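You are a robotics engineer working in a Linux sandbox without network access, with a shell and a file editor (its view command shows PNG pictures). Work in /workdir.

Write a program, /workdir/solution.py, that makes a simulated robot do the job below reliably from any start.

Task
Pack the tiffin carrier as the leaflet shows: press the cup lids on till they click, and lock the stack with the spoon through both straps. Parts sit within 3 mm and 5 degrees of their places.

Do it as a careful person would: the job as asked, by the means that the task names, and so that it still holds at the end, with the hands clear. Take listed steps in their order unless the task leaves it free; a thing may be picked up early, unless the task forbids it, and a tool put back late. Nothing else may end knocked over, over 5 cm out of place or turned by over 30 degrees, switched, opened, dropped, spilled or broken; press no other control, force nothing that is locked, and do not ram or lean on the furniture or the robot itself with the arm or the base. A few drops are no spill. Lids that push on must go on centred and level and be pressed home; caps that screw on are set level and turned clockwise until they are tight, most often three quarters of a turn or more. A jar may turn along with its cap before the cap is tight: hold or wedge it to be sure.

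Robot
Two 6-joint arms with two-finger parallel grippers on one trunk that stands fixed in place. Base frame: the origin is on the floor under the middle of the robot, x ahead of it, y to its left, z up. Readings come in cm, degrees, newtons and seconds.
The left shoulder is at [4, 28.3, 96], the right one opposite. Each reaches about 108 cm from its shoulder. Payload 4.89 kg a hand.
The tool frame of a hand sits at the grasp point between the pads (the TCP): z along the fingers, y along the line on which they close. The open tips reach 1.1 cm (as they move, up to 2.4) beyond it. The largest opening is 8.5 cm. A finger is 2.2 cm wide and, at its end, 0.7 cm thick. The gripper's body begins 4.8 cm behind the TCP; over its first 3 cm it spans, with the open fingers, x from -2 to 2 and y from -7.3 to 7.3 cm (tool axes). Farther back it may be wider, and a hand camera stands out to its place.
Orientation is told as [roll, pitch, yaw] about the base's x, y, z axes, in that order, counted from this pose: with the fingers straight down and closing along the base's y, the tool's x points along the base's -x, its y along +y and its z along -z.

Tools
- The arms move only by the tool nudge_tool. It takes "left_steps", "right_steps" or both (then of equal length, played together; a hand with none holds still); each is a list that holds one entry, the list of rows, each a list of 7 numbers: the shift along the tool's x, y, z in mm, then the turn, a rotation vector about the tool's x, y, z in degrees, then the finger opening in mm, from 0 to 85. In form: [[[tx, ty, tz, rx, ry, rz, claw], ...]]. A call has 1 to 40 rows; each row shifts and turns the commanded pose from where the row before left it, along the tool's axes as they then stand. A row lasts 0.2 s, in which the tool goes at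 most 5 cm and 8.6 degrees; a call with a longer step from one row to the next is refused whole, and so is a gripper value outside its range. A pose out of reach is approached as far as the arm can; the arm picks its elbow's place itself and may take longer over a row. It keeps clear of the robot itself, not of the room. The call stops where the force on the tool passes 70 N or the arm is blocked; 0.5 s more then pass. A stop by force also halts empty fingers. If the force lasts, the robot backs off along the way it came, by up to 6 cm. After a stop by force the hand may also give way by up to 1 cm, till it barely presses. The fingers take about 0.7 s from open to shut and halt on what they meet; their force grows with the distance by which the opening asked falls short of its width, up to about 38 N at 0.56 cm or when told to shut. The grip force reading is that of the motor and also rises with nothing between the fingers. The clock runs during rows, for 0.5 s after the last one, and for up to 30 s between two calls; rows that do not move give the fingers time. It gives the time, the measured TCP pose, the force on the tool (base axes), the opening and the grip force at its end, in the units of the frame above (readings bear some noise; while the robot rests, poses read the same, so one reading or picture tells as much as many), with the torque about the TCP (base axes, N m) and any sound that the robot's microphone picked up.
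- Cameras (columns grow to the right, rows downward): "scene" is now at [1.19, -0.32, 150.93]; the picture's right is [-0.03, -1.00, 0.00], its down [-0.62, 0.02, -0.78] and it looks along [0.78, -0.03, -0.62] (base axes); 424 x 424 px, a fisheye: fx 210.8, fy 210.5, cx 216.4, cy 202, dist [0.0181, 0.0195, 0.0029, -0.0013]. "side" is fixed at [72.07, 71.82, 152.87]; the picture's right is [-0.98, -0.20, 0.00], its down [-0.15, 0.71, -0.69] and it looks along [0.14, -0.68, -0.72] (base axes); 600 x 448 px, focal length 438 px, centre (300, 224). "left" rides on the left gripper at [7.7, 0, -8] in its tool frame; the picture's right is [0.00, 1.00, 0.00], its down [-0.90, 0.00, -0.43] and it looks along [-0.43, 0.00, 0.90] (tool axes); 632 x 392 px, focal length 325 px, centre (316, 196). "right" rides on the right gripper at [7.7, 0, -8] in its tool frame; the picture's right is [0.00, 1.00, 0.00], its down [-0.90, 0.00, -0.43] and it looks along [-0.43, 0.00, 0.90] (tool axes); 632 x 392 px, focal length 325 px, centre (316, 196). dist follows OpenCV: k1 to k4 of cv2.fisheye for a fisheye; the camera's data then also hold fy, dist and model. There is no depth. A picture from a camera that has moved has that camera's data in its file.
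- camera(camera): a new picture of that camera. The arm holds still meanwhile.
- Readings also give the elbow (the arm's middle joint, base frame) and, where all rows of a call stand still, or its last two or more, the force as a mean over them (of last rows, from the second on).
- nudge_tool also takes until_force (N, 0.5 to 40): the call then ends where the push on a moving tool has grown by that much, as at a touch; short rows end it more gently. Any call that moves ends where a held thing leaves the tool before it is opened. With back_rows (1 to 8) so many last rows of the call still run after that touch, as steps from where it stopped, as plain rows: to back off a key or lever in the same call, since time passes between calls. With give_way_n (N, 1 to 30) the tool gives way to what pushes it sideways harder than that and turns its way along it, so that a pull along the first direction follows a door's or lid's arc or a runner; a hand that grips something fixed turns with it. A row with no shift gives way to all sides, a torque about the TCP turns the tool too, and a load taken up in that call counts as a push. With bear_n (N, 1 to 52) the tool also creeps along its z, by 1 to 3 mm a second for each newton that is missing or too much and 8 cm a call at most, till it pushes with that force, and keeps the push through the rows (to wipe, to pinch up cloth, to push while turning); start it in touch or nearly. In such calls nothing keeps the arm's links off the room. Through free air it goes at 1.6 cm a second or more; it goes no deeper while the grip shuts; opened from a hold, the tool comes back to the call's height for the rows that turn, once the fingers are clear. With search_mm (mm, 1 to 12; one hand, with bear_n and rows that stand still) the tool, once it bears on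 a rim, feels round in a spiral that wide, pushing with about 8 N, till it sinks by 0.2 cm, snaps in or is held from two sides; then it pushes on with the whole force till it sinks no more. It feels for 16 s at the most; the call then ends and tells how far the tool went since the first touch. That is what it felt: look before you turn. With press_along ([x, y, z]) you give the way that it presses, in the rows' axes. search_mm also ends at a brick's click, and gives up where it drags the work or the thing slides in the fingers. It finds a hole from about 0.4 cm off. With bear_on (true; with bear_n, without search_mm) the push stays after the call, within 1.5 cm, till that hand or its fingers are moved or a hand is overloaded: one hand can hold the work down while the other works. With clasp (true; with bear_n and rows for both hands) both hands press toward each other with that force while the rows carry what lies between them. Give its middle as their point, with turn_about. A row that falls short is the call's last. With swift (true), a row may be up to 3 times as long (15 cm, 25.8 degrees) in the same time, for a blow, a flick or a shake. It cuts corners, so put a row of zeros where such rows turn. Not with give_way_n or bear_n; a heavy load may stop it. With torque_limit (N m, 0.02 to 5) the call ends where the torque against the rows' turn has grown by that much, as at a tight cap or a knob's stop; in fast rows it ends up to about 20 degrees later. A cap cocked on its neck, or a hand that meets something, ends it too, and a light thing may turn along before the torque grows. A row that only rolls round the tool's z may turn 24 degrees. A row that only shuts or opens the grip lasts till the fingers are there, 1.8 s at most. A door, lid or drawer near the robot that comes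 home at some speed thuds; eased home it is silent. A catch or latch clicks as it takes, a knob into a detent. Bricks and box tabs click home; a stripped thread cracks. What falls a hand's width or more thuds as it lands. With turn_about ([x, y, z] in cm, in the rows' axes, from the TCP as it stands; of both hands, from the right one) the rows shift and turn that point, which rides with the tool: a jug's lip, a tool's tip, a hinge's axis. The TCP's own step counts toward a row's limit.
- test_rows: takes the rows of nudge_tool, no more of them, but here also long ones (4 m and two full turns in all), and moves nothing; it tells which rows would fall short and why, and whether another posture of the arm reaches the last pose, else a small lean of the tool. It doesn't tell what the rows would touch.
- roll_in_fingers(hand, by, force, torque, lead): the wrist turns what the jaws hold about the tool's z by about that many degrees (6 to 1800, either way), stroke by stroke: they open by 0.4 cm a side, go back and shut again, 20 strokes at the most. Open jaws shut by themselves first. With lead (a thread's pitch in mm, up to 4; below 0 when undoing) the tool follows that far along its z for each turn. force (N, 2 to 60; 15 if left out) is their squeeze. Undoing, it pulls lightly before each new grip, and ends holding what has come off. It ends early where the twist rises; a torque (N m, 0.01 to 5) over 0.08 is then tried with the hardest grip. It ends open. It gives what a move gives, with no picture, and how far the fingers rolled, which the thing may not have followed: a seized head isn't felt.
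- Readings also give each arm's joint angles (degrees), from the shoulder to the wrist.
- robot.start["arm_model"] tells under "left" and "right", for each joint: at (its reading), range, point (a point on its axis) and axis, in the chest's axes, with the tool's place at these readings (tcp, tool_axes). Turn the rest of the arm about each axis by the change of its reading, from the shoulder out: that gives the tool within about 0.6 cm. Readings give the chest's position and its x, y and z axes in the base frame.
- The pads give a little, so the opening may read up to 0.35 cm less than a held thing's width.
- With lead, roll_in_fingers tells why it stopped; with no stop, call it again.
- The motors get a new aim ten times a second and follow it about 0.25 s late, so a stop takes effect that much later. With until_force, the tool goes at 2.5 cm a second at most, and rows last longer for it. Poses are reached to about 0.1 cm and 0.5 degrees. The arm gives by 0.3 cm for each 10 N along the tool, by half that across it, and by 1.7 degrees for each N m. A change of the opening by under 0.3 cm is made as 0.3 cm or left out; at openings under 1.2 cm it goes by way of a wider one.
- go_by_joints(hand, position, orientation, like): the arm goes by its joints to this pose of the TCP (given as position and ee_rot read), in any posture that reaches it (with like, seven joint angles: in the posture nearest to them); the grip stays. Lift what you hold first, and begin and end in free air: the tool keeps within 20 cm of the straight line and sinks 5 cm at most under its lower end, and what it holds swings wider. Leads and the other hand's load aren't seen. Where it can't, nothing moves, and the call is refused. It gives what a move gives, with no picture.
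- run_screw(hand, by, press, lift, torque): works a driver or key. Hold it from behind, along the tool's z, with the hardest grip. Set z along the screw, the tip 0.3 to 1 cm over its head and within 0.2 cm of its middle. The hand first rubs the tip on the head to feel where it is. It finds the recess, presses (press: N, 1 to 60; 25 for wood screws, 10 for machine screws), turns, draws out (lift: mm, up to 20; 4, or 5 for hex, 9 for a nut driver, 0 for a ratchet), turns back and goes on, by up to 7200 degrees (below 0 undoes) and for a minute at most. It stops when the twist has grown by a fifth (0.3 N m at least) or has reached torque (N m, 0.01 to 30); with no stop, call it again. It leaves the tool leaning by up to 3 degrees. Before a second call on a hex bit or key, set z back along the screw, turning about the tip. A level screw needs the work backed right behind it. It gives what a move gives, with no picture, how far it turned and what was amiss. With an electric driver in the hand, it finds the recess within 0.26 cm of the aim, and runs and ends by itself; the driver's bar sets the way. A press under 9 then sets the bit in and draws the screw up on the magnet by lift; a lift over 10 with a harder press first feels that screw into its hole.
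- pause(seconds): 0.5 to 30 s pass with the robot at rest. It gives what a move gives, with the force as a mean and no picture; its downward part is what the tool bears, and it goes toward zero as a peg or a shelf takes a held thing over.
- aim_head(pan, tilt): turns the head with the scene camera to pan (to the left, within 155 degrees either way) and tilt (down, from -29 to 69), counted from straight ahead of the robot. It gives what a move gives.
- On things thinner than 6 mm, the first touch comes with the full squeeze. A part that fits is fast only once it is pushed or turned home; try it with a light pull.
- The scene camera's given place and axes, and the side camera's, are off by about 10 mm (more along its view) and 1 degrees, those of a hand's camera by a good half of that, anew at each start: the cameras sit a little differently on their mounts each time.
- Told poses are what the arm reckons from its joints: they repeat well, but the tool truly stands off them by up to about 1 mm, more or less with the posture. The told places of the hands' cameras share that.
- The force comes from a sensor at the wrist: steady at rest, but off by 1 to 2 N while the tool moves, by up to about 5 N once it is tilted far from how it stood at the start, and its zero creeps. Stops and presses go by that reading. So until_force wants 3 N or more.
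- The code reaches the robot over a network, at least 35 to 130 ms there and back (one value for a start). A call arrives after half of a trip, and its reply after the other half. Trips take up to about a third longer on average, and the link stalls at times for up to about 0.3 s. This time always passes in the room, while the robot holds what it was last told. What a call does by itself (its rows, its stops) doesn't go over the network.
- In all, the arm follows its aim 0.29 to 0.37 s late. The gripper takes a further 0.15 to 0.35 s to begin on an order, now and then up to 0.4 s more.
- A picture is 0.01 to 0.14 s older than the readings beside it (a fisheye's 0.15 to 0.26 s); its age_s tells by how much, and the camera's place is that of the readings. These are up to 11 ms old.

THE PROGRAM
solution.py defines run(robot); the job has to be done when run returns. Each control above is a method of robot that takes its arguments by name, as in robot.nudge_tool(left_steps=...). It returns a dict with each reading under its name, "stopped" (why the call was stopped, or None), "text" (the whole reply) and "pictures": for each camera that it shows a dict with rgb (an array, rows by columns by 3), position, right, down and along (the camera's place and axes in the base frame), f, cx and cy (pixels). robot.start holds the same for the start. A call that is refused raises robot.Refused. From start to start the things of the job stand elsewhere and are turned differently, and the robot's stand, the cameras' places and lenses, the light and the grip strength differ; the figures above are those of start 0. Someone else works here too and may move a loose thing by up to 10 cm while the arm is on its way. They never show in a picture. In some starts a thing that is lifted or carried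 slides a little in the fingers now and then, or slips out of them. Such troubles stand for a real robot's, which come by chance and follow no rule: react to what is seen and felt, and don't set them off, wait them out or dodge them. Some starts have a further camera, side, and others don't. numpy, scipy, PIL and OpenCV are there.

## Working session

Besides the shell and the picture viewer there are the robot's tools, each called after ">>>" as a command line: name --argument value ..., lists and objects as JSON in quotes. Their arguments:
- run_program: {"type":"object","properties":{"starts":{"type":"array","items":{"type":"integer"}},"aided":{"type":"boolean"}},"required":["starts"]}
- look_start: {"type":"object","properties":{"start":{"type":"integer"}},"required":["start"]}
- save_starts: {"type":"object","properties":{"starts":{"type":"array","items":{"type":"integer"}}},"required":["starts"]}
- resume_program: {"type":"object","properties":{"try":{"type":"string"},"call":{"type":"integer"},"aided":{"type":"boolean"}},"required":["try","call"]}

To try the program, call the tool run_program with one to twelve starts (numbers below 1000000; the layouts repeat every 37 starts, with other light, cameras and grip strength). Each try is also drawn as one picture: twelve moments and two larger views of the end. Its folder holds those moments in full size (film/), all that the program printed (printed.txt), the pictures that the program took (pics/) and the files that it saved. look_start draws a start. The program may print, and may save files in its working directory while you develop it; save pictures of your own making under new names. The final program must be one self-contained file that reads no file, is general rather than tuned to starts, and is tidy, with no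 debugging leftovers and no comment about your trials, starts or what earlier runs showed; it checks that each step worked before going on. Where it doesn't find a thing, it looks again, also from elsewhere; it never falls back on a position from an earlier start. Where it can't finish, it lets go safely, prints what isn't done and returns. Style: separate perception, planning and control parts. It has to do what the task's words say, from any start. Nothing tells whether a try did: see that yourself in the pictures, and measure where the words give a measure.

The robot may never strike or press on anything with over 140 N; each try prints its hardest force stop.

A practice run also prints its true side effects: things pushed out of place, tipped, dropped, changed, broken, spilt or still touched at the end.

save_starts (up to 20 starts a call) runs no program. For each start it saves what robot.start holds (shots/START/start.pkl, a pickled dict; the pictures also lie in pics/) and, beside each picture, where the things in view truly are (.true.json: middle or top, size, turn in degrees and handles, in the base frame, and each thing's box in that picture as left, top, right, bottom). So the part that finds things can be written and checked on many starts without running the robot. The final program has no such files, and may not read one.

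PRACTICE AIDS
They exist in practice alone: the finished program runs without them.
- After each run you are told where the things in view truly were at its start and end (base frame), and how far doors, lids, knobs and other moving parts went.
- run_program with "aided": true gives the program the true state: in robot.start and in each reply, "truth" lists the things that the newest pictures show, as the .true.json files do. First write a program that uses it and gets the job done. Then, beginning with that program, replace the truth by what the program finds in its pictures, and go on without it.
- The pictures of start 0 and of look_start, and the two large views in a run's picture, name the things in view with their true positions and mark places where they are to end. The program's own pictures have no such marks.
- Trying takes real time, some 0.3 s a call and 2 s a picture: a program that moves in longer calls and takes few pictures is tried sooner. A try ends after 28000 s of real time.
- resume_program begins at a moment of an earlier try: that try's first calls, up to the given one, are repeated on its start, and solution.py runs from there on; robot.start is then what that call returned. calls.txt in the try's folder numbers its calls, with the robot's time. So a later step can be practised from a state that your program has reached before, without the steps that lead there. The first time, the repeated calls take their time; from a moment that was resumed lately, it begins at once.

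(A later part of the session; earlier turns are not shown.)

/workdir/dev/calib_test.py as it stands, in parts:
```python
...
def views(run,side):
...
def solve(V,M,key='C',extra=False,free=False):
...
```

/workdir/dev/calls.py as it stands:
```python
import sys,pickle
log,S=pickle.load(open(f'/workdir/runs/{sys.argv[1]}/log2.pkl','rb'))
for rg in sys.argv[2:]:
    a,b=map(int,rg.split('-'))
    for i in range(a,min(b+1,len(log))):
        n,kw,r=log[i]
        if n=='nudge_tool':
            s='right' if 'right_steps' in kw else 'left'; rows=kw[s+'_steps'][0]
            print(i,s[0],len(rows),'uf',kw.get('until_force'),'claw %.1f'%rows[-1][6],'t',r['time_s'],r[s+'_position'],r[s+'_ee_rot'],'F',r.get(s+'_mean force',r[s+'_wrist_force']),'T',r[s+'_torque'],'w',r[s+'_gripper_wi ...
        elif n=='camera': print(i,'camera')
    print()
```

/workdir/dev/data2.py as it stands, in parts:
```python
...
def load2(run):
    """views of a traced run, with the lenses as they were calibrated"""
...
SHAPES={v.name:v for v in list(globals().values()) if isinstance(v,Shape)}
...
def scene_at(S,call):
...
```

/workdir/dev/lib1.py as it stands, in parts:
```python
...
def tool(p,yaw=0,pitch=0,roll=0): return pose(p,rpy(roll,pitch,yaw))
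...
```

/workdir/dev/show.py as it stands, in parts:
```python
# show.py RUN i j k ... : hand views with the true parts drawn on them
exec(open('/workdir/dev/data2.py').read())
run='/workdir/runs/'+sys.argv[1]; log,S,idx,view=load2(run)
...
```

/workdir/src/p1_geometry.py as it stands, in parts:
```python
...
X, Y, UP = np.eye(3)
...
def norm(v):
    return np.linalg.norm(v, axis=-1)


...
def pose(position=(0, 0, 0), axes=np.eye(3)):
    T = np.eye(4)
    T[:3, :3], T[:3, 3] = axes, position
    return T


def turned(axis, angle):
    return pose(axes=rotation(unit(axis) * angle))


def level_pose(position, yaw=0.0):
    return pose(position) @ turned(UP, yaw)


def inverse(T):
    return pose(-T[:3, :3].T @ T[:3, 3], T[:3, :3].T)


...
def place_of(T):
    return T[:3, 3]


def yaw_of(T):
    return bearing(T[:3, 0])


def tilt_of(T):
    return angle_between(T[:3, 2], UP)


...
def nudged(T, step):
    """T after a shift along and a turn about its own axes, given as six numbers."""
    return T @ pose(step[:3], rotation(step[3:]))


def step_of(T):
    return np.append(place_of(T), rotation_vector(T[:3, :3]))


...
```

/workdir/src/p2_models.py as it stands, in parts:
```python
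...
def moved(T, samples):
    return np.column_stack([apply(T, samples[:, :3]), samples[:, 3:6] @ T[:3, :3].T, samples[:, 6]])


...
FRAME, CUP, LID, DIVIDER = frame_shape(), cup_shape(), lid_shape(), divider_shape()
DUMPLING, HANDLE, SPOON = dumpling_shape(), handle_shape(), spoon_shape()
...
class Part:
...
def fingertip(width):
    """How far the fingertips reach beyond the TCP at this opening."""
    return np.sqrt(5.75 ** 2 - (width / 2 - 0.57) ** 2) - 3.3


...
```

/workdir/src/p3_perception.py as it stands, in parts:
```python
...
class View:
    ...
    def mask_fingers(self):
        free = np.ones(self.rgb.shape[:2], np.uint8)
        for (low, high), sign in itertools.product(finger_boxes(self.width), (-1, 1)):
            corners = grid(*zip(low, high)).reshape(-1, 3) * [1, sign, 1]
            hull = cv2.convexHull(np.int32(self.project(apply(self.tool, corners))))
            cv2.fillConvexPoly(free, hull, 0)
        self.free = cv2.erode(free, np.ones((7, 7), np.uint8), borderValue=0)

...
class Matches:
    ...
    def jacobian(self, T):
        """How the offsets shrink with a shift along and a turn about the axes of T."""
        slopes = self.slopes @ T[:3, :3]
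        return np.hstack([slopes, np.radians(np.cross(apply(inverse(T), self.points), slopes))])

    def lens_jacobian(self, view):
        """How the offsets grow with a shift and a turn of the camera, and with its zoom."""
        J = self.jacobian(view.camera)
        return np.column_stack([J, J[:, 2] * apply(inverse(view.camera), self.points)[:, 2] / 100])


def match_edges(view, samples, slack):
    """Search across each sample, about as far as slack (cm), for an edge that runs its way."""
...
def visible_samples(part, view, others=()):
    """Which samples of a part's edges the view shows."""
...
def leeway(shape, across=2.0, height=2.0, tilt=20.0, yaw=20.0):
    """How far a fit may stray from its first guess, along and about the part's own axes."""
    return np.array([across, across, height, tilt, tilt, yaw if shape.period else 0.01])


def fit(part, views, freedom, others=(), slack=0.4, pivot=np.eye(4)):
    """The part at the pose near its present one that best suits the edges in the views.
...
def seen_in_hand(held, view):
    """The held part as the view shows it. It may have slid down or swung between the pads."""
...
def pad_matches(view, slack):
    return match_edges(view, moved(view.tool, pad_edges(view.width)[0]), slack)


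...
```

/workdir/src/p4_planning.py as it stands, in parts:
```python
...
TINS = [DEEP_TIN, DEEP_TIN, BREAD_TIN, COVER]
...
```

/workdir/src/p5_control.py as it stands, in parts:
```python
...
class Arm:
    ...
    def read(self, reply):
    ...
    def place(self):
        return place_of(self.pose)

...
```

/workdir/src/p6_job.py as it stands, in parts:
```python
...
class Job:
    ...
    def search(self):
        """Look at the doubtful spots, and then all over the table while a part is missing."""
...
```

```bash
cd /workdir && grep -vE "stock|SEAT" runs/022_start3/out.txt | awk '/PICK deep tin/{n++} n>=2' | grep -vE "follow 1|stack 1|dumpling" | sed -E 's/ +/ /g' | cut -c1-135 | head -90
```

```text
[329] PICK deep tin [83.01 15.79 75.82] left slant 0 merit 1.68 t=769 sim=778
[334] follow 2 True deep tin s0.65 tilt 0.1/0 err [ 0.13 -0.02 0.08]
[342] held deep tin s0.52 tilt 1.2/0 err [ 0.06 -0.04 0.19] moved [ 0.08 -0.01 -0.14 0.34 -1.15 -0.21]
[345] held deep tin s0.65 tilt 0.3/1 err [0.08 0.1 0.37] moved [ 0.05 -0.01 -0.16 -0.26 0.32 -0.37]
[345] stack 2 stack s0.61 tilt 0.0/0 err [ 0.1 -0.03 0.05] yaw 0.2
[348] lowered 0.38 miss [ 0.01 -0.02 0.38] F [-0.2 0.3 0.8] w 0.35
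[352] lowered 0.54 miss [-0.02 0.03 0.54] F [-0.8 0. -0.1] w 0.35
[356] lowered 0.62 miss [0.08 0.07 0.62] F [0.6 0. 0.8] w 0.35
[360] lowered 0.41 miss [0.05 0.02 0.41] F [-0.2 0. 1.1] w 0.35
[364] lowered 0.54 miss [-0.01 -0.04 0.54] F [ 1. -1.2 -0.6] w 0.35
Setback: the deep tin won't go down.
[371] held deep tin s0.62 tilt 0.7/1 err [0.04 0. 0.28] moved [-0.07 -0.03 0.13 -0.54 0.17 0.29]
[374] lowered 0.26 miss [-0.04 0.05 0.26] F [0.5 0.1 0.8] w 0.35
[385] stack 3 stack s0.56 tilt 0.0/0 err [0.18 0.01 0.05] yaw 0.3
[385] look over [65.91 -8.31 86.44] []
[396] now missing [] deep tin s0.65 tilt 0.5/0 err [ 0.03 -0.02 0.29]
[396] PICK deep tin [87.83 -1.12 74.29] right slant 0 merit 1.62 t=909 sim=913
[401] follow 2 True deep tin s0.67 tilt 0.5/0 err [-0.03 -0.04 0.05]
[409] held deep tin s0.60 tilt 0.4/0 err [-0.06 0.06 -0.11] moved [ 0.01 0.05 0.18 0.46 0.29 -0.11]
[412] held deep tin s0.57 tilt 0.5/1 err [-0.03 0.08 -0.09] moved [ 0. 0. 0.04 -0.03 0.02 -0.02]
[412] stack 2 stack s0.59 tilt 0.0/0 err [0.1 0.02 0.05] yaw 0.3
[415] lowered -0.10 miss [ 0.03 0.02 -0.1 ] F [-0.2 0. 0.9] w 0.35
[425] stack 3 stack s0.57 tilt 0.0/0 err [0.04 0.03 0.05] yaw 0.4
[425] PICK divider [ 80.31 -48.62 75.52] right slant 0 merit 1.68 t=967 sim=977
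[429] follow 2 True divider s0.67 tilt 0.7/0 err [-0.04 -0.03 -0.05] yaw -0.1
[437] held divider s0.63 tilt 0.8/1 err [ 0. -0. -0.03] yaw -0.0 moved [ 0.06 -0.01 -0.03 -0.35 0.51 0.5 ]
[440] held divider s0.62 tilt 0.8/0 err [-0.03 0.03 0.03] yaw -0.5 moved [ 0.04 -0.02 0.02 -0.11 -0.62 -0.16]
[440] stack 2 stack s0.60 tilt 0.0/0 err [ 0.13 -0.03 0.05] yaw 0.4
[443] lowered 0.04 miss [-0.01 -0.05 0.04] F [ 0.1 -0.1 1. ] w 1.29
[453] stack 3 stack s0.55 tilt 0.0/0 err [ 0.13 -0.02 0.05] yaw 0.3
[471] stack 2 stack s0.51 tilt 0.0/0 err [ 0.13 -0.04 0.05] yaw 0.3
[474] lowered 0.06 miss [-0.01 -0.03 0.06] F [ 0.15 -0.09 0.08] w 3.67
[484] stack 3 stack s0.56 tilt 0.0/0 err [ 0.12 -0.01 0.05] yaw 0.4
[501] stack 2 stack s0.52 tilt 0.0/0 err [ 0.12 -0.03 0.05] yaw 0.4
[504] lowered 0.07 miss [-0. 0.08 0.07] F [0.3 0.3 0.9] w 3.67
[514] stack 3 stack s0.57 tilt 0.0/0 err [ 0.13 -0.02 0.05] yaw 0.4
[530] stack 2 stack s0.50 tilt 0.0/0 err [ 0.1 -0.03 0.05] yaw 0.4
[533] lowered 0.02 miss [0.02 0.12 0.02] F [0.66 0.12 2.56] w 3.67
[543] stack 3 stack s0.56 tilt 0.0/0 err [ 0.12 -0.01 0.05] yaw 0.5
[561] stack 2 stack s0.55 tilt 0.0/0 err [ 0.13 -0.02 0.05] yaw 0.5
[564] lowered 0.02 miss [0.07 0. 0.02] F [0.38 0.16 1.41] w 3.67
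[574] stack 3 stack s0.56 tilt 0.0/0 err [ 0.12 -0.01 0.05] yaw 0.4
[574] PICK flatbread tin [83.93 40.38 75.81] left slant 0 merit 1.68 t=1242 sim=1315
[579] follow 2 True flatbread tin s0.60 tilt 16.9/17 err [ 0.14 -0.47 0.25]
[587] held flatbread tin s0.60 tilt 1.9/1 err [ 0.19 -0.11 0.26] moved [ 0.06 -0.04 -0.12 0.14 -2.09 0.11]
[590] held flatbread tin s0.64 tilt 0.1/2 err [ 0.08 -0.07 0.32] moved [ 0. -0.03 -0.05 0.15 0.15 0. ]
[590] stack 2 stack s0.55 tilt 0.0/0 err [ 0.22 -0.05 0.05] yaw 0.4
[593] lowered 0.44 miss [0.06 0.07 0.44] F [ 0.6 -0.9 -1.4] w 0.45
[597] lowered 0.42 miss [ 0.01 -0.07 0.42] F [ 0.2 -0.4 -0.8] w 0.45
[601] lowered 0.42 miss [ 0. -0.03 0.42] F [ 0.3 -0.6 -1.4] w 0.45
[605] lowered 0.41 miss [0.05 0.04 0.41] F [-0.4 -0.8 -1.2] w 0.45
[609] lowered 0.51 miss [-0.03 -0.06 0.51] F [ 0.5 -0.8 -0.8] w 0.45
Setback: the flatbread tin won't go down.
[616] held flatbread tin s0.64 tilt 0.2/1 err [ 0.05 -0.04 0.34] moved [ 0. -0.01 0. 0.01 -0.15 0.03]
[619] lowered 0.33 miss [-0.05 -0. 0.33] F [-0.4 -0.7 -0.8] w 0.45
[630] stack 3 stack s0.55 tilt 0.0/0 err [0.16 0.01 0.05] yaw 0.2
[630] look over [67.26 -9.97 90.68] []
[641] now missing [] flatbread tin s0.60 tilt 0.3/0 err [-0.02 -0.09 0.35]
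[641] PICK flatbread tin [86.78 1.91 74.35] left slant 0 merit 1.66 t=1367 sim=1449
[646] follow 2 True flatbread tin s0.69 tilt 0.2/0 err [0.03 0.03 0.2 ]
[654] held flatbread tin s0.63 tilt 0.6/1 err [ 0.01 -0.07 0.25] moved [ 0.04 0.03 0.14 0.46 -0.14 0.2 ]
[657] held flatbread tin s0.63 tilt 0.3/1 err [ 0.11 -0.02 0.17] moved [-0.01 0. 0.03 0.13 0.06 -0.03]
[657] stack 2 stack s0.53 tilt 0.0/0 err [ 0.22 -0.01 0.05] yaw 0.3
[660] lowered 0.11 miss [ 0.01 -0.01 0.11] F [ 0.6 -0.3 -1.2] w 0.38
[670] stack 3 stack s0.55 tilt 0.0/0 err [0.14 0.01 0.05] yaw 0.1
[670] PICK cover [66.35 28.55 75.77] left slant 0 merit 1.23 t=1426 sim=1511
[674] follow 2 True cover s0.61 tilt 1.3/0 err [ 0.15 -0.03 0.14]
[682] held cover s0.62 tilt 3.3/1 err [ 0.11 -0.03 0.28] moved [ 0.07 -0.01 -0.02 0.74 -3.28 0.24]
[685] held cover s0.56 tilt 0.8/3 err [ 0.07 -0.02 0.28] moved [ 0.02 0.01 -0.04 0.53 -0.49 0.04]
[685] stack 2 stack s0.57 tilt 0.0/0 err [0.22 0.01 0.05] yaw 0.1
[688] lowered 0.49 miss [ 0.03 -0.02 0.49] F [-0.5 -0.8 1.3] w 0.38
[692] lowered 0.44 miss [-0.01 -0.01 0.44] F [-0.3 -0.8 0.5] w 0.38
[696] lowered 0.44 miss [0.04 0.03 0.44] F [ 0.3 -0.4 0.5] w 0.38
[700] lowered 0.43 miss [ 0.02 -0. 0.43] F [-0.5 -0.8 -0.4] w 0.38
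[704] lowered 0.44 miss [ 0.04 -0.01 0.44] F [ 0.5 -1.2 0.3] w 0.38
Setback: the cover won't go down.
[711] held cover s0.60 tilt 0.9/2 err [ 0.04 -0.08 0.22] moved [-0.02 0.01 0.08 0.59 -0.26 0.24]
[714] lowered 0.31 miss [0.04 0.06 0.31] F [ 0.1 -1. 0.9] w 0.38
[725] stack 3 stack s0.52 tilt 0.0/0 err [ 0.26 -0.02 0.05] yaw 0.3
[725] look over [67.28 -9.92 92.75] []
[736] now missing [] cover s0.61 tilt 0.4/0 err [ 0.03 -0.16 0.27]
[736] PICK cover [86.83 1.94 74.27] left slant 0 merit 1.23 t=1546 sim=1635
[741] follow 2 True cover s0.67 tilt 1.0/0 err [0.05 0.03 0.2 ]
[749] held cover s0.61 tilt 3.0/1 err [ 0.14 -0.04 0.37] moved [ 0.05 -0.01 -0.02 0.78 -2.88 0.31]
[752] held cover s0.55 tilt 0.6/3 err [ 0.09 -0.1 0.25] moved [ 0.01 0.01 -0.01 0.56 -0.04 0.06]
[752] stack 2 stack s0.58 tilt 0.0/0 err [ 0.27 -0.04 0.05] yaw 0.3
[755] lowered 0.42 miss [0.02 0.05 0.42] F [-0.1 -0.9 1.4] w 0.38
[759] lowered 0.39 miss [ 0.02 -0. 0.39] F [-0.1 -0.4 0. ] w 0.38
[763] lowered 0.46 miss [-0.05 -0.01 0.46] F [ 0.2 -0.3 -0.4] w 0.38
[767] lowered 0.34 miss [-0.08 -0. 0.34] F [ 0.2 -0.5 0.2] w 0.38
```

```bash
cd /workdir && for s in 0 1 2 3 4 5 6 7 8 10 22; do grep -A1 "survey missing" runs/022_start$s/out.txt | tr -d '\n' | sed -E 's/ +/ /g; s/array//g' | cut -c1-230; echo; done; for s in 0 2 3 4 5 6 7 8; do echo -n "$s: "; grep -E "follow 2 True (deep|flat|cover)" runs/022_start$s/out.txt | sed -E 's/.*err \[ *[^ ]+ +[^ ]+ +([^] ]+).*/\1/' | tr '\n' ' '; echo -n " | "; grep -E "held (deep|flat|cover)" runs/022_start$s/out.txt | sed -E 's/.*err \[ *[^ ]+ +[^ ]+ +([^] ]+) *\].*/\1/' | tr '\n' ' ' | cut -c1-120; echo; done
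```

```text
[34] survey missing [] [0.38, 0.3] {'left': (([ 0.05, 0.25, 0.18, -0.47, -0.63, 0.35]), -0.08), 'right': (([ 0.21, 0.58, -0.34, 0.07, -0.07, 0.14]), 0.25)} 

[33] survey missing [] [0.42, 0.3] {'left': (([0., 0., 0., 0., 0., 0.]), 0.0), 'right': (([-0.53, 0.13, -1.28, -0.44, 0.39, 0.57]), 0.13)} 

[34] survey missing [] [0.48, 0.39] {'left': (([ 0.15, 0.3 , -0.06, 0.04, 0.12, -0.13]), -0.09), 'right': (([-0.3 , -0. , 1.1 , -0.29, 0.05, 0.03]), 0.32)} 

[34] survey missing [] [0.46, 0.39] {'left': (([-0.23, -0.13, 1.11, -0.41, -0.15, 0.2 ]), -0.33), 'right': (([ 0.01, 0.09, -0.49, 0.44, -0.68, -0.28]), 0.0)} 

[34] survey missing [] [0.44, 0.45] {'left': (([ 0.19, 0.5 , 0.13, -0.35, -0.1 , -0.02]), -0.13), 'right': (([ 0.22, 0.08, -0.16, -0.3 , 0.39, -0.22]), -0.06)} 

[34] survey missing ['lid'] [0.42, 0.38] {'left': (([ 0.03, 0.1 , 0.29, -0.07, -0.01, -0.12]), 0.18), 'right': (([ 0.31, 0.11, 2.12, -0.17, -0.51, -0.27]), 0.19)} 

[34] survey missing [] [0.33, 0.18] {'left': (([ 0.09, -0.53, -0.16, -0.58, -0.24, 0.4 ]), -0.1), 'right': (([ 0.31, 0.48, -1.42, 0.15, -0.29, -0.76]), -0.06)} 

[34] survey missing ['lid'] [0.49, 0.41] {'left': (([-0.31, -0.15, 0.68, -0.31, 0.06, -0.35]), 0.12), 'right': (([ 0.11, -0.01, -0.7 , -0.17, 0.09, 0.18]), 0.32)} 

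[34] survey missing [] [0.43, 0.48] {'left': (([ 0.39, -0.01, 0.26, 0.19, 0.26, -0.11]), 0.35), 'right': (([ 0.3 , -0.4 , 0.39, -0.22, -0.53, -0.19]), 0.12)} 

[34] survey missing ['spoon'] [0.48, 0.33] {'left': (([-0.12, 0.1 , -1.2 , -0.05, 0.23, 0.11]), -0.11), 'right': (([ 0.21, -0.12, 0.3 , 0.11, -0.26, 0.16]), 0.29)} 

[34] survey missing [] [0.42, 0.36] {'left': (([ 0.75, 0.12, -0.21, -0.25, 0.04, -0.64]), -0.46), 'right': (([-0.46, 0.18, 0.13, -0.6 , 0.21, 0.04]), 0.23)} 

0: 0.07 -0.02 0.11  | 0.06 0.01 -0.05 -0.05 0.15 0.16 

2: 0.04 0.05  | 0.29 0.15 -0.05 -0.05 

3: 0.12 0.08 0.05 0.25 0.2 0.14 0.2 0.12  | 0.13 0.21 0.19 0.37 0.28 -0.11 -0.09 0.26 0.32 0.34 0.25 0.17 0.28 0.28 0.22 0.37 0.25 0.21 -0.05 -0.05 

4: 0.05  | 0.13 0.18 

5: 0.06  | 0.24 0.26 

6: -0.01 0.08 0.02 -0.06  | -0.09 -0.08 0.04 -0.05 0.13 0.15 -0.04 -0.06 

7: -0.01 -0.03 0.04 0.05 -0.1  | 0.05 0.14 0.22 0.27 0.19 0.29 0.06 -0.02 -0.16 -0.08 

8: 0.03  | 0.07 -0.08 
```

```bash
cd /workdir && cat > dev/t_cal2.py <<'E'
exec(open('/workdir/dev/data2.py').read())
import re
def calibrate2(views, parts, slack=0.5, zoom=0.7, snap=False):
    lens = views[0].lens
    stiffness = np.diag(np.array([1.0, 1.0, 1.0, *([0.7] * 3), zoom]) ** -2)
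    free=[leeway(p.shape) for p in parts]
    for spread in np.geomspace(slack, 0.06, 9):
        if snap:
            for k,p in enumerate(parts):
                h=min((74,75.6),key=lambda h:abs(h-p.place[2]))
                if tilt_of(p.pose)<3 and abs(p.place[2]-h)<.5 and p.shape not in (HANDLE,SPOON):
                    parts[k]=replace(p,pose=level_pose([*p.place[:2],h],yaw_of(p.pose))); free[k]=leeway(p.shape,height=snap,tilt=snap*5)
        anchors=[p.pose for p in parts]
        parts = [fit(part, views, f, slack=spread) for part,f in zip(parts,free)]
        normal = stiffness.copy()
        pull = stiffness @ np.append(step_of(lens.correction), lens.zoom)
        for view in views:
            match = pad_matches(view, min(spread, 0.1))
            J = match.lens_jacobian(view)
            weighted = J.T * match.quality / (2 * len(views))
            normal += weighted @ J
            pull += weighted @ match.offsets
        for part,f,A in zip(parts,free,anchors):
            joint, joint_pull = np.zeros((13, 13)), np.zeros(13)
            joint[7:, 7:] = np.diag(f ** -2)
            if snap: joint_pull[7:]=np.diag(f**-2)@step_of(inverse(part.pose)@A)
            for view in views:
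                chosen = visible_samples(part, view)
                if chosen.sum() >= 8:
                    match = match_edges(view, moved(part.pose, part.shape.edges[chosen]), spread)
                    J = np.hstack([match.lens_jacobian(view), match.jacobian(part.pose)])
                    joint += J.T * match.weights @ J
                    joint_pull += J.T * match.weights @ match.offsets
            coupling = joint[:7, 7:] @ np.linalg.inv(joint[7:, 7:])
            normal += joint[:7, :7] - coupling @ joint[7:, :7]
            pull += joint_pull[:7] - coupling @ joint_pull[7:]
        step = -np.linalg.solve(normal, pull)
        lens.correction, lens.zoom = nudged(lens.correction, step[:6]), lens.zoom + step[6]
        for view in views: view.mask_fingers()
res={}
for st in sys.argv[1:]:
    run='/workdir/runs/022_start'+st; log,S,idx,view=load2(run); txt=open(run+'/out.txt').read()
    sc=scene_at(S,S[0][0]); sv=[view(i) for i in idx if i<=34]
    fol=[(int(a),b) for a,b in re.findall(r'\[(\d+)\]    follow 2 True (deep tin|flatbread tin|cover|cup|divider|handle) s',txt)]
    hel=[(int(a),b) for a,b in re.findall(r'\[(\d+)\]    held (deep tin|flatbread tin|cover|cup|divider|handle) s',txt)]
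    FV=[(view(idx[idx.index(i)-1]),view(i),SHAPES[n]) for i,n in fol][:10]; HV=[(view(i),SHAPES[n]) for i,n in hel][::2][:10]
    base={v.side:(v.lens.correction.copy(),v.lens.zoom) for v in sv}
    for name,kw in (('old',None),('z0',dict(zoom=.001)),('z0snap',dict(zoom=.001,snap=.01)),('snap',dict(snap=.01))):
        for side in base:
            V=[v for v in sv if v.side==side]; L=V[0].lens; L.correction,L.zoom=base[side]
            P=[p for p in sc.loose if p.shape not in (DUMPLING,FRAME) and (p.shape in TINS)==(side=='left')]
            if kw: calibrate2(V,P,0.2,**kw)
        for a,b,sh in FV:
            t=min((t for t in b.truth if t.shape is sh),key=lambda t:norm(t.place-place_of(b.tool)))
            if t.tilt<2: res.setdefault((name,'follow',a.side),[]).append(fit(t,[a,b],leeway(sh,height=.1,tilt=.7)).place-t.place)
        for v,sh in HV:
            t=min((t for t in v.truth if t.shape is sh),key=lambda t:norm(t.place-place_of(v.tool)))
            if t.tilt<2 and norm(t.place-place_of(v.tool))<10:
                h=Part(sh,inverse(v.tool)@t.pose); h.pose=inverse(v.tool)@seen_in_hand(h,v).pose; r=seen_in_hand(h,v)
                res.setdefault((name,'held',v.side),[]).append([*(r.place-t.place),tilt_of(r.pose)])
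for k in sorted(res,key=lambda k:k[::-1]):
    a=np.array(res[k]); print(k,len(a),'mean',a.mean(0),'sd',a.std(0),'max',abs(a).max(0))
E
OMP_NUM_THREADS=1 python3 dev/t_cal2.py 0 2 3 4 5 6 7 8
```

```text
('old', 'follow', 'left') 19 mean [ 0.03 -0.03  0.01] sd [0.09 0.1  0.05] max [0.2  0.23 0.13]
('snap', 'follow', 'left') 19 mean [ 0.02 -0.03 -0.  ] sd [0.09 0.1  0.04] max [0.19 0.23 0.09]
('z0', 'follow', 'left') 19 mean [ 0.03 -0.03  0.01] sd [0.09 0.1  0.05] max [0.2  0.23 0.11]
('z0snap', 'follow', 'left') 19 mean [ 0.02 -0.03  0.  ] sd [0.09 0.1  0.05] max [0.18 0.23 0.1 ]
('old', 'held', 'left') 20 mean [ 0.03 -0.05  0.01  0.82] sd [0.08 0.09 0.13 0.33] max [0.15 0.23 0.31 1.45]
('snap', 'held', 'left') 20 mean [ 0.03 -0.05 -0.    0.88] sd [0.08 0.08 0.13 0.36] max [0.15 0.22 0.29 1.43]
('z0', 'held', 'left') 20 mean [ 0.03 -0.05  0.    0.81] sd [0.08 0.09 0.13 0.31] max [0.15 0.23 0.32 1.33]
('z0snap', 'held', 'left') 20 mean [ 0.03 -0.05 -0.    0.84] sd [0.08 0.09 0.13 0.34] max [0.15 0.23 0.31 1.45]
('old', 'follow', 'right') 35 mean [ 0.01  0.03 -0.02] sd [0.04 0.06 0.03] max [0.09 0.18 0.09]
('snap', 'follow', 'right') 35 mean [ 0.01  0.03 -0.01] sd [0.04 0.06 0.03] max [0.09 0.17 0.07]
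('z0', 'follow', 'right') 35 mean [ 0.01  0.03 -0.02] sd [0.04 0.06 0.03] max [0.09 0.18 0.09]
('z0snap', 'follow', 'right') 35 mean [ 0.01  0.03 -0.02] sd [0.04 0.06 0.03] max [0.09 0.17 0.08]
('old', 'held', 'right') 34 mean [ 0.03  0.02 -0.07  0.78] sd [0.05 0.05 0.08 0.37] max [0.14 0.14 0.23 1.75]
('snap', 'held', 'right') 34 mean [ 0.03  0.02 -0.06  0.81] sd [0.05 0.06 0.07 0.39] max [0.15 0.14 0.21 1.83]
('z0', 'held', 'right') 34 mean [ 0.03  0.02 -0.07  0.78] sd [0.05 0.06 0.08 0.39] max [0.14 0.14 0.23 1.83]
('z0snap', 'held', 'right') 34 mean [ 0.03  0.02 -0.06  0.81] sd [0.05 0.06 0.07 0.39] max [0.15 0.14 0.21 1.85]
```

```bash
cd /workdir && cat > dev/lows.py <<'E'
import sys,re,glob,collections
D=collections.defaultdict(list); M=collections.defaultdict(list)
for f in sorted(g for a in sys.argv[1:] for g in glob.glob(f'/workdir/runs/{a}*/out.txt')):
    cur=None; st=f.split('start')[1].split('/')[0]
    for l in open(f):
        m=re.search(r'PICK ([a-z ]+?) \[',l)
        if m: cur=[]; D[m[1]].append((st,cur)); name=m[1]
        m=re.search(r'lowered (\S+)',l)
        if m and cur is not None: cur.append(float(m[1]))
        m=re.search(r'held .*moved \[(.*)\]',l)
        if m:
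            v=[float(x) for x in m[1].split()]
            if max(map(abs,v[:3]))>.3 or max(map(abs,v[3:]))>3: print('MOVED',st,re.sub(' +',' ',l.strip())[:150])
for k,v in D.items(): print(k,' '.join(f"{s}:"+','.join(f'{x:.2f}' for x in c) for s,c in v if c))
E
python3 dev/lows.py 022
```

```text
MOVED 2 [370] held divider s0.69 tilt 1.2/1 err [-0.08 0.01 -0.02] yaw -0.2 moved [ 0.08 -0.01 0.14 -0.1 1.04 3.22]
MOVED 2 [373] held divider s0.58 tilt 23.9/24 err [ 0.62 0.62 -0.33] yaw -3.6 moved [ 0.75 0.04 0.2 1.02 -23.83 2.15]
MOVED 3 [208] held cup s0.46 tilt 0.4/0 err [ 0.02 0.08 -0.36] moved [-0.17 -0.01 0.38 0.09 0.41 0.02]
MOVED 3 [682] held cover s0.62 tilt 3.3/1 err [ 0.11 -0.03 0.28] moved [ 0.07 -0.01 -0.02 0.74 -3.28 0.24]
MOVED 7 [423] held lid s0.48 tilt 6.6/11 err [-0.05 0.18 -0.11] moved [ 0.17 0. -0.05 0.04 -6.54 -0.07]
MOVED 8 [175] held cup s0.54 tilt 1.2/0 err [-0.06 -0.01 -0.36] moved [-0.19 -0. 0.35 -0.12 1.19 -0.07]
frame 0:-0.08 1:-0.14 2:-0.10 22:-0.18 3:-0.07 4:-0.24 5:-0.23 6:-0.15 7:-0.27 8:-0.18
deep tin 0:0.05 0:-0.03 1:-0.05 2:0.22 2:0.01 3:0.29 3:0.38,0.54,0.62,0.41,0.54,0.26 3:-0.10 4:0.23 5:0.19 6:-0.09 6:0.03 7:0.27 7:0.20 8:-0.02
cup 0:-0.03 0:-0.01 0:0.06 1:-0.04 2:-0.08 2:-0.02 2:-0.00 3:-0.09 3:0.02 3:-0.42 4:-0.21 4:-0.10 4:-0.13 4:-0.16 5:-0.09 5:-0.04 5:-0.06 6:-0.05 6:0.08 6:0.05 7:-0.12 7:-0.00 7:-0.06 8:-0.05 8:-0.02 8:-0.39
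lid 0:0.13 0:0.05 0:0.15 2:0.18 2:-0.00 2:0.11 3:0.14 3:0.09 3:0.05 5:0.15 5:0.02 6:0.18 6:0.10 6:0.05 7:0.13 7:0.16 7:0.14 8:-0.02
closed cup 0:-0.00 2:-0.03 6:-0.05 6:-0.04 7:-0.10 7:-0.10 7:-0.17
divider 0:0.01 2:3.97 3:0.04 6:-0.06 7:-0.15
dumpling 0:0.12 0:0.06 0:0.12 3:0.06 3:0.07 3:0.02 3:0.02 6:0.05 6:0.06 6:-0.03 7:-0.07 7:-0.04 7:0.00
flatbread tin 0:0.17 3:0.44,0.42,0.42,0.41,0.51,0.33 3:0.11 6:0.09 7:0.36,0.27 7:-0.04
cover 3:0.49,0.44,0.44,0.43,0.44,0.31 3:0.42,0.39,0.46,0.34,0.38,0.32 3:0.11 6:0.02 7:-0.10
handle 3:0.10 6:0.17 7:-0.14
```

```bash
cd /workdir && cat > dev/t_held.py <<'E'
exec(open('/workdir/dev/data2.py').read())
import re
res={}
for st in sys.argv[1:]:
    run='/workdir/runs/022_start'+st; log,S,idx,view=load2(run); txt=open(run+'/out.txt').read()
    hel=[(int(a),b) for a,b in re.findall(r'\[(\d+)\]    held (deep tin|flatbread tin|cover|cup|divider|handle|lid) s',txt)]
    for i,n in hel:
        v=view(i); sh=SHAPES[n]; T=[t for t in v.truth if t.shape is sh]
        t=min(T,key=lambda t:norm(t.place-place_of(v.tool)))
        if t.tilt>=2 or norm(t.place-place_of(v.tool))>10: continue
        pads=pose((fingertip(v.width)-.5)*UP)
        def tried(fr,slide=0,swing=0):
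            it=pads@pose(slide*UP)@turned(Y,swing)@inverse(pads)@inverse(v.tool)@t.pose
            return fit(Part(sh,v.tool@it),[v],fr,slack=.3,pivot=inverse(it)@pads)
        L=[.4,.1,.4,2,5,3]; St=[.3,.1,.001,.01,.01,3]
        lo=tried(L); a=tried(St); 
        res.setdefault(n,[]).append([lo.score,lo.score-a.score,*[tried(L,*k).score-tried(St,*k).score for k in ((-.3,0),(-.6,0),(0,4),(0,8))],norm((a.place-t.place)[:2]),norm((lo.place-t.place)[:2]),abs(lo.place-t.place)[2],tilt_of(lo.pose)])
print('score, gain none/-.3/-.6/4deg/8deg, xy steady, xy loose, z loose, tilt loose')
for k,a in res.items():
    a=np.array(a); print(k,len(a),'\n  mean',a.mean(0),'\n  min ',a.min(0),'\n  max ',a.max(0))
E
OMP_NUM_THREADS=1 python3 dev/t_held.py 0 2 3 4 5 6 7 8
```

```text
score, gain none/-.3/-.6/4deg/8deg, xy steady, xy loose, z loose, tilt loose
deep tin 29 
  mean [0.61 0.06 0.07 0.2  0.22 0.32 0.1  0.09 0.1  0.59] 
  min  [ 0.49 -0.04 -0.06  0.01  0.04  0.13  0.02  0.02  0.02  0.06] 
  max  [0.68 0.21 0.3  0.38 0.46 0.49 0.21 0.22 0.36 1.15]
cup 49 
  mean [0.72 0.04 0.26 0.25 0.22 0.29 0.06 0.07 0.09 0.54] 
  min  [ 0.5  -0.2   0.14 -0.03 -0.12  0.02  0.01  0.01  0.    0.02] 
  max  [0.84 0.21 0.38 0.47 0.38 0.45 0.17 0.15 0.45 1.69]
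lid 26 
  mean [0.54 0.01 0.14 0.21 0.08 0.09 0.06 0.06 0.04 0.43] 
  min  [ 0.32 -0.04  0.04 -0.    0.   -0.02  0.01  0.01  0.    0.08] 
  max  [0.74 0.04 0.32 0.44 0.2  0.31 0.17 0.13 0.1  1.34]
divider 9 
  mean [0.62 0.01 0.06 0.12 0.1  0.21 0.06 0.07 0.04 0.53] 
  min  [ 0.48 -0.01  0.03  0.07  0.06  0.13  0.01  0.01  0.    0.01] 
  max  [0.69 0.03 0.11 0.16 0.15 0.26 0.12 0.13 0.12 1.01]
flatbread tin 11 
  mean [0.6  0.03 0.09 0.12 0.19 0.12 0.1  0.09 0.07 0.71] 
  min  [ 0.49 -0.06  0.01  0.04  0.1   0.05  0.01  0.02  0.03  0.15] 
  max  [0.72 0.11 0.19 0.2  0.26 0.22 0.17 0.14 0.12 1.73]
cover 8 
  mean [0.61 0.04 0.08 0.09 0.15 0.14 0.09 0.09 0.06 0.76] 
  min  [ 0.46 -0.    0.01  0.    0.05  0.02  0.04  0.01  0.02  0.27] 
  max  [0.66 0.16 0.17 0.19 0.22 0.23 0.16 0.14 0.1  1.49]
handle 6 
  mean [0.63 0.01 0.01 0.08 0.03 0.25 0.08 0.08 0.08 0.57] 
  min  [ 0.6  -0.   -0.03  0.04 -0.    0.12  0.07  0.05  0.02  0.17] 
  max  [0.64 0.02 0.04 0.11 0.06 0.33 0.12 0.13 0.1  1.11]
```

```bash
cd /workdir && for s in 0 2 3 6 7; do echo "== $s"; grep -E "SEAT|PICK" runs/022_start$s/out.txt | awk '/SEAT/{split($0,a,"misfit "); if (a[2]+0>0.55) print}  /PICK closed/{print}' | sed -E 's/ +/ /g' | cut -c1-150; done
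```

```text
== 0
[264] SEAT red relish s0.62 off [0.17 0.02 0. ] tilt 1.0 yaw 0.0 misfit 0.57 true [ 0.18 -0.15 0. ] 0
[299] SEAT yellow relish s0.60 off [-0.06 0.23 -0.01] tilt 0.1 yaw 0.0 misfit 0.80 true [-0.01 0.19 0. ] 0
[299] PICK closed cup [78.96 -8.29 74.94] right slant 14 merit 0.65 t=680 sim=696
[420] SEAT dumpling 1 s0.55 off [0.14 0.11 0.02] tilt 0.9 yaw -0.0 misfit 0.58 true [ 0.15 0.11 -0.1 ] 0
[449] SEAT dumpling 1 s0.56 off [0.14 0.1 0. ] tilt 0.9 yaw -0.0 misfit 0.57 true [ 0.15 0.11 -0.1 ] 0
[480] SEAT dumpling 3 s0.54 off [-0.03 0.19 0.11] tilt 0.9 yaw -0.0 misfit 0.65 true [-0.03 0.09 -0.1 ] 0
== 2
[226] SEAT green relish s0.66 off [ 0.36 -0.47 -0.12] tilt 0.1 yaw 0.0 misfit 1.97 true [ 0.35 -0.51 0. ] 0
[226] PICK closed cup [77.55 1.37 74.83] left slant 0 merit 0.89 t=569 sim=526
== 3
[260] SEAT green relish s0.65 off [-0.15 -0.1 -0.02] tilt 0.4 yaw -0.0 misfit 0.61 true [-0.1 0. 0. ] 0
[294] SEAT green relish s0.63 off [-0.15 -0.1 -0.01] tilt 0.5 yaw 0.0 misfit 0.61 true [-0.06 0. 0. ] 0
[329] SEAT green relish s0.66 off [-0.14 -0.11 -0.01] tilt 0.5 yaw 0.0 misfit 0.58 true [-0.06 0. 0. ] 0
[484] SEAT dumpling 1 s0.58 off [ 0.15 0.12 -0.07] tilt 0.8 yaw 0.0 misfit 0.64 true [ 0.24 0.32 -0.1 ] 0
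[514] SEAT dumpling 1 s0.61 off [ 0.15 0.11 -0.03] tilt 0.7 yaw 0.0 misfit 0.61 true [ 0.24 0.32 -0.1 ] 0
[514] SEAT dumpling 2 s0.61 off [-0.21 0.04 -0.02] tilt 0.7 yaw -0.0 misfit 0.72 true [-0.24 0.19 -0.1 ] 0
[543] SEAT dumpling 1 s0.59 off [ 0.15 0.11 -0.02] tilt 0.8 yaw 0.0 misfit 0.63 true [ 0.24 0.32 -0.1 ] 0
[574] SEAT dumpling 1 s0.57 off [ 0.15 0.12 -0.02] tilt 0.8 yaw 0.0 misfit 0.64 true [ 0.24 0.32 -0.1 ] 0
== 6
[225] SEAT green relish s0.65 off [ 0.34 -0.15 -0.04] tilt 0.4 yaw 0.0 misfit 1.25 true [ 0.3 -0.21 0. ] 0
[225] PICK closed cup [72.05 -4.9 74.91] right slant 8 merit 1.27 t=529 sim=521
[290] SEAT red relish s0.64 off [-0.04 0.27 0. ] tilt 0.8 yaw 0.0 misfit 0.91 true [-0.12 0.15 0. ] 0
[290] PICK closed cup [67.88 -2.02 74.95] right slant 14 merit 0.70 t=666 sim=680
[356] SEAT yellow relish s0.64 off [-0.1 -0.17 -0.02] tilt 0.4 yaw 0.0 misfit 0.65 true [-0.08 -0.25 0. ] 0
== 7
[312] SEAT green relish s0.66 off [ 0.29 -0.44 -0.14] tilt 0.4 yaw 0.0 misfit 1.75 true [ 0.29 -0.41 0. ] 0
[312] PICK closed cup [72.13 -3.54 74.81] right slant 8 merit 1.10 t=641 sim=680
[378] SEAT red relish s0.65 off [-0.01 -0.3 -0.14] tilt 0.4 yaw 0.0 misfit 1.01 true [ 0.02 -0.26 0. ] 0
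[378] PICK closed cup [67.52 -0.72 74.81] right slant 8 merit 0.72 t=780 sim=845
[445] SEAT yellow relish s0.68 off [ 0.25 -0.05 -0.13] tilt 0.3 yaw -0.0 misfit 0.86 true [ 0.36 -0.06 0. ] 0
[445] PICK closed cup [67.95 -6.32 74.82] right slant 14 merit 0.50 t=912 sim=1004
[659] SEAT flatbread tin s0.64 off [0.01 0.2 0.07] tilt 0.6 yaw -0.0 misfit 0.66 true [0.1 0.1 0. ] 0
[718] SEAT cover s0.60 off [-0.04 0.18 -0.04] tilt 1.1 yaw -0.0 misfit 0.60 true [0. 0.1 0. ] 0
```

```bash
cd /workdir && for s in 0 3 6 7; do echo "== $s"; grep -E "dumpling|lowered" runs/022_start$s/out.txt | grep -vE "follow 1|survey|spoon" | awk '/PICK dumpling/{on=1} on' | awk '/lowered/{if(n++>=4)exit} {print}' | awk '!/SEAT/ || !seen[$3 $4]++' | sed -E 's/ +/ /g; s/moved.*//' | cut -c1-130 | head -22; done; python3 dev/calls.py 022_start2 208-217 | cut -c1-170
```

```text
== 0
[389] PICK dumpling [ 87.56 -28.43 75.65] right slant 12 merit 0.34 t=857 sim=901
[394] follow 2 True dumpling s0.54 tilt 0.1/0 err [-0.18 0. 0.2 ]
[404] held dumpling s0.54 tilt 0.4/1 err [-0.11 0.22 0.19] 
[407] held dumpling s0.54 tilt 0.3/1 err [-0.09 0.23 0.22] 
[410] lowered 0.12 miss [0.02 0.03 0.12] F [0.86 0.99 2.09] w 3.69
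[420] SEAT dumpling 1 s0.55 off [0.14 0.11 0.02] tilt 0.9 yaw -0.0 misfit 0.58 true [ 0.15 0.11 -0.1 ] 0
[420] PICK dumpling [ 90.84 -34.63 75.62] right slant 12 merit 0.39 t=914 sim=965
[424] follow 2 True dumpling s0.49 tilt 0.5/0 err [-0.16 -0.02 0.13]
[433] held dumpling s0.49 tilt 0.3/1 err [-0.09 -0.15 0.1 ] 
[436] held dumpling s0.49 tilt 0.2/1 err [-0.11 -0.18 0.12] 
[439] lowered 0.06 miss [-0. 0.03 0.06] F [ 0.92 1.09 -0.29] w 3.72
[449] SEAT dumpling 2 s0.55 off [-0.16 -0. -0.05] tilt 0.5 yaw -0.0 misfit 0.52 true [-0.23 -0.11 -0.1 ] 0
[449] PICK dumpling [ 90.84 -20.99 75.74] right slant 0 merit 0.29 t=965 sim=1029
[454] follow 2 True dumpling s0.62 tilt 0.4/0 err [-0.14 -0.01 0.26]
[464] held dumpling s0.62 tilt 0.2/1 err [-0.18 0.04 0.21] 
[467] held dumpling s0.62 tilt 0.4/0 err [-0.15 -0.03 0.2 ] 
[470] lowered 0.12 miss [0.03 0.02 0.12] F [-0.08 1.44 2.72] w 3.63
[480] SEAT dumpling 3 s0.54 off [-0.03 0.19 0.11] tilt 0.9 yaw -0.0 misfit 0.65 true [-0.03 0.09 -0.1 ] 0
[499] lowered 0.17 miss [-0.02 0.05 0.17] F [ 0.2 0.3 -1.1] w 0.39
== 3
[453] PICK dumpling [ 80.74 -28.37 75.63] right slant 12 merit 0.36 t=1018 sim=1041
[458] follow 2 True dumpling s0.61 tilt 0.5/0 err [-0.21 -0.03 0.2 ]
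[468] held dumpling s0.61 tilt 0.1/1 err [-0.12 0.2 0.25] 
[471] held dumpling s0.61 tilt 0.3/1 err [-0.15 0.18 0.2 ] 
[474] lowered 0.06 miss [-0.01 -0.03 0.06] F [ 0.15 -0.09 0.08] w 3.67
[484] SEAT dumpling 1 s0.58 off [ 0.15 0.12 -0.07] tilt 0.8 yaw 0.0 misfit 0.64 true [ 0.24 0.32 -0.1 ] 0
[484] PICK dumpling [ 80.74 -21.56 75.66] right slant 12 merit 0.40 t=1063 sim=1109
[489] follow 2 True dumpling s0.61 tilt 0.4/0 err [-0.23 0.04 0.2 ]
[498] held dumpling s0.61 tilt 0.3/1 err [-0.09 -0.11 0.25] 
[501] held dumpling s0.61 tilt 0.2/1 err [-0.1 -0.12 0.3 ] 
[504] lowered 0.07 miss [-0. 0.08 0.07] F [0.3 0.3 0.9] w 3.67
[514] SEAT dumpling 2 s0.61 off [-0.21 0.04 -0.02] tilt 0.7 yaw -0.0 misfit 0.72 true [-0.24 0.19 -0.1 ] 0
[514] PICK dumpling [72.96 -2.73 80.53] right slant 12 merit -0.09 t=1119 sim=1175
[518] follow 2 True dumpling s0.50 tilt 0.7/0 err [-0.07 -0.02 0.15]
[527] held dumpling s0.50 tilt 0.3/1 err [-0.12 0. 0.12] 
[530] held dumpling s0.50 tilt 0.2/1 err [-0.12 -0.03 0.11] 
[533] lowered 0.02 miss [0.02 0.12 0.02] F [0.66 0.12 2.56] w 3.67
[543] PICK dumpling [ 92.95 -47.43 75.69] right slant 3 merit 0.29 t=1187 sim=1247
[548] follow 2 True dumpling s0.69 tilt 0.2/0 err [-0.01 0.17 0.2 ]
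[558] held dumpling s0.69 tilt 0.3/1 err [-0.13 0.01 0.29] 
[561] held dumpling s0.69 tilt 0.2/1 err [-0.11 0. 0.18] 
[564] lowered 0.02 miss [0.07 0. 0.02] F [0.38 0.16 1.41] w 3.67
== 6
[414] PICK dumpling [ 80.07 -34.39 75.56] right slant 12 merit 0.35 t=906 sim=969
[419] follow 2 True dumpling s0.54 tilt 1.0/0 err [-0.05 0.08 0.12]
[429] held dumpling s0.54 tilt 0.3/2 err [-0.04 0.16 0.06] 
[432] held dumpling s0.54 tilt 0.3/1 err [-0.02 0.15 0.16] 
[435] lowered 0.05 miss [-0.01 0.02 0.05] F [-0.18 -0.46 0.32] w 3.72
[445] SEAT dumpling 1 s0.59 off [ 0.01 0.02 -0.03] tilt 0.5 yaw -0.0 misfit 0.10 true [-0.06 -0.05 -0.1 ] 0
[445] PICK dumpling [ 79.95 -27.57 75.61] right slant 12 merit 0.40 t=955 sim=1032
[449] follow 2 True dumpling s0.54 tilt 0.3/0 err [-0.09 -0.05 0.19]
[458] held dumpling s0.54 tilt 0.5/1 err [-0.04 -0.08 0.18] 
[461] held dumpling s0.54 tilt 0.2/1 err [-0. -0.16 0.26] 
[464] lowered 0.06 miss [-0.05 -0.1 0.06] F [0.02 0.4 1.22] w 3.63
[474] SEAT dumpling 2 s0.55 off [-0.02 0.02 -0.03] tilt 0.7 yaw -0.0 misfit 0.14 true [-0.14 -0.05 -0.1 ] 0
[474] PICK dumpling [ 79.87 -20.78 75.63] right slant 3 merit 0.30 t=995 sim=1094
[479] follow 2 True dumpling s0.63 tilt 0.7/0 err [-0.01 0. 0.17]
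[489] held dumpling s0.63 tilt 0.2/0 err [-0. 0.04 0.18] 
[492] held dumpling s0.63 tilt 0.2/0 err [0.01 0.05 0.19] 
[495] lowered -0.03 miss [ 0.09 0.02 -0.03] F [-0.17 -0.34 0.77] w 3.72
[505] SEAT dumpling 3 s0.60 off [-0.02 0.07 -0.02] tilt 0.3 yaw 0.0 misfit 0.23 true [-0.1 0. -0.1] 0
[524] lowered 0.09 miss [-0.05 -0.01 0.09] F [ 0.7 0. -1.1] w 0.4
== 7
[534] PICK dumpling [ 66.79 -29.98 75.45] right slant 12 merit 0.34 t=1068 sim=1213
[539] follow 2 True dumpling s0.55 tilt 0.4/0 err [-0.06 0.12 0.03]
[549] held dumpling s0.55 tilt 0.1/0 err [-0.04 0.07 -0.02] 
[552] held dumpling s0.55 tilt 0.2/1 err [ 0. 0.11 -0.01] 
[555] lowered -0.07 miss [-0.01 -0.03 -0.07] F [-0.77 0.54 -0.3 ] w 3.69
[565] SEAT dumpling 1 s0.63 off [ 0.12 0.06 -0.15] tilt 0.6 yaw -0.0 misfit 0.43 true [ 0.2 0.04 -0.1 ] 0
[565] PICK dumpling [ 80.98 -34.57 75.43] right slant 12 merit 0.37 t=1120 sim=1276
[569] follow 2 True dumpling s0.56 tilt 0.6/0 err [-0. 0.16 0.05]
[579] held dumpling s0.56 tilt 0.4/1 err [ 0.05 -0.04 0.03] 
[582] held dumpling s0.56 tilt 0.3/1 err [-0.04 -0.01 0.04] 
[585] lowered -0.04 miss [ 0.07 -0.03 -0.04] F [-0.55 -0.65 -0.32] w 3.72
[595] SEAT dumpling 2 s0.56 off [ 0.04 0.08 -0.19] tilt 0.3 yaw -0.0 misfit 0.41 true [ 0.12 0.05 -0.1 ] 0
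[595] PICK dumpling [ 82.09 -25.16 75.45] right slant 0 merit 0.29 t=1176 sim=1344
[600] follow 2 True dumpling s0.56 tilt 0.3/0 err [-0.03 0.08 -0.05]
[610] held dumpling s0.56 tilt 0.2/0 err [-0.05 -0.02 0.05] 
[613] held dumpling s0.56 tilt 0.5/1 err [-0.07 -0.06 -0.03] 
[616] lowered 0.00 miss [-0.05 -0.02 0. ] F [-0.62 -0.09 0.78] w 3.72
[626] SEAT dumpling 3 s0.60 off [ 0.02 0.09 -0.2 ] tilt 0.2 yaw 0.0 misfit 0.42 true [ 0.09 0.09 -0.1 ] 0
[645] lowered 0.36 miss [-0.06 -0.01 0.36] F [-0.6 -0.3 -1.1] w 0.44
208 r 3 uf 5.0 claw 0.0 t 483.1 [77.93, 1.64, 84.29] [-0.7, -0.6, 135.8] F [-0.66, -0.87, -0.08] T [0.16, -0.1, 0.01] w 1.37 gf 26.9  
209 r 9 uf 5.0 claw 0.0 t 485.6 [77.86, 1.57, 81.87] [-0.3, -0.3, 135.8] F [-0.67, -0.93, 0.02] T [0.15, -0.13, -0.01] w 1.37 gf 26.2  
210 r 20 uf 4.0 claw 0.0 t 488.8 [77.87, 1.58, 81.12] [-0.3, -0.3, 135.8] F [-0.1, -1.0, 0.7] T [0.13, -0.01, 0.01] w 1.37 gf 27.0 in row 13 (right hand): the force on th
211 r 40 uf 22.0 claw 0.0 t 496.7 [77.97, 1.65, 80.69] [-0.5, -0.1, 135.8] F [0.0, -1.3, 0.4] T [0.17, -0.05, 0.02] w 1.37 gf 26.9 in row 36 (right hand): the force on th
212 r 1 uf None claw 21.0 t 498.0 [77.84, 1.56, 80.65] [-0.5, -0.1, 135.8] F [0.07, -0.27, 1.64] T [0.06, -0.04, 0.01] w 2.12 gf 0.1  
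213 r 2 uf None claw 21.0 t 499.2 [77.84, 1.55, 80.64] [-0.5, -0.1, 135.8] F [-0.13, -0.24, 1.91] T [0.09, 0.01, 0.01] w 2.16 gf 0.1  
214 r 10 uf 9.0 claw 21.0 t 501.9 [77.95, 1.63, 84.41] [-0.5, -0.6, 135.8] F [0.11, -0.47, -0.44] T [0.07, 0.02, 0.0] w 2.16 gf 0.2  
215 r 29 uf 9.0 claw 21.0 t 508.4 [78.03, 1.5, 97.61] [-0.5, -0.6, 135.8] F [-0.58, -0.78, -0.41] T [0.08, 0.0, 0.0] w 2.16 gf 0.0  
216 r 5 uf None claw 85.0 t 510.2 [73.46, -3.34, 97.32] [-17.5, 4.4, 137.2] F [-0.62, -0.59, -1.16] T [0.13, -0.09, 0.02] w 8.51 gf 0.0  
217 r 4 uf None claw 85.0 t 511.7 [73.44, -3.29, 92.31] [-17.3, 5.0, 137.2] F [-1.11, -1.23, -0.55] T [0.22, -0.26, -0.01] w 8.51 gf 0.1  
```

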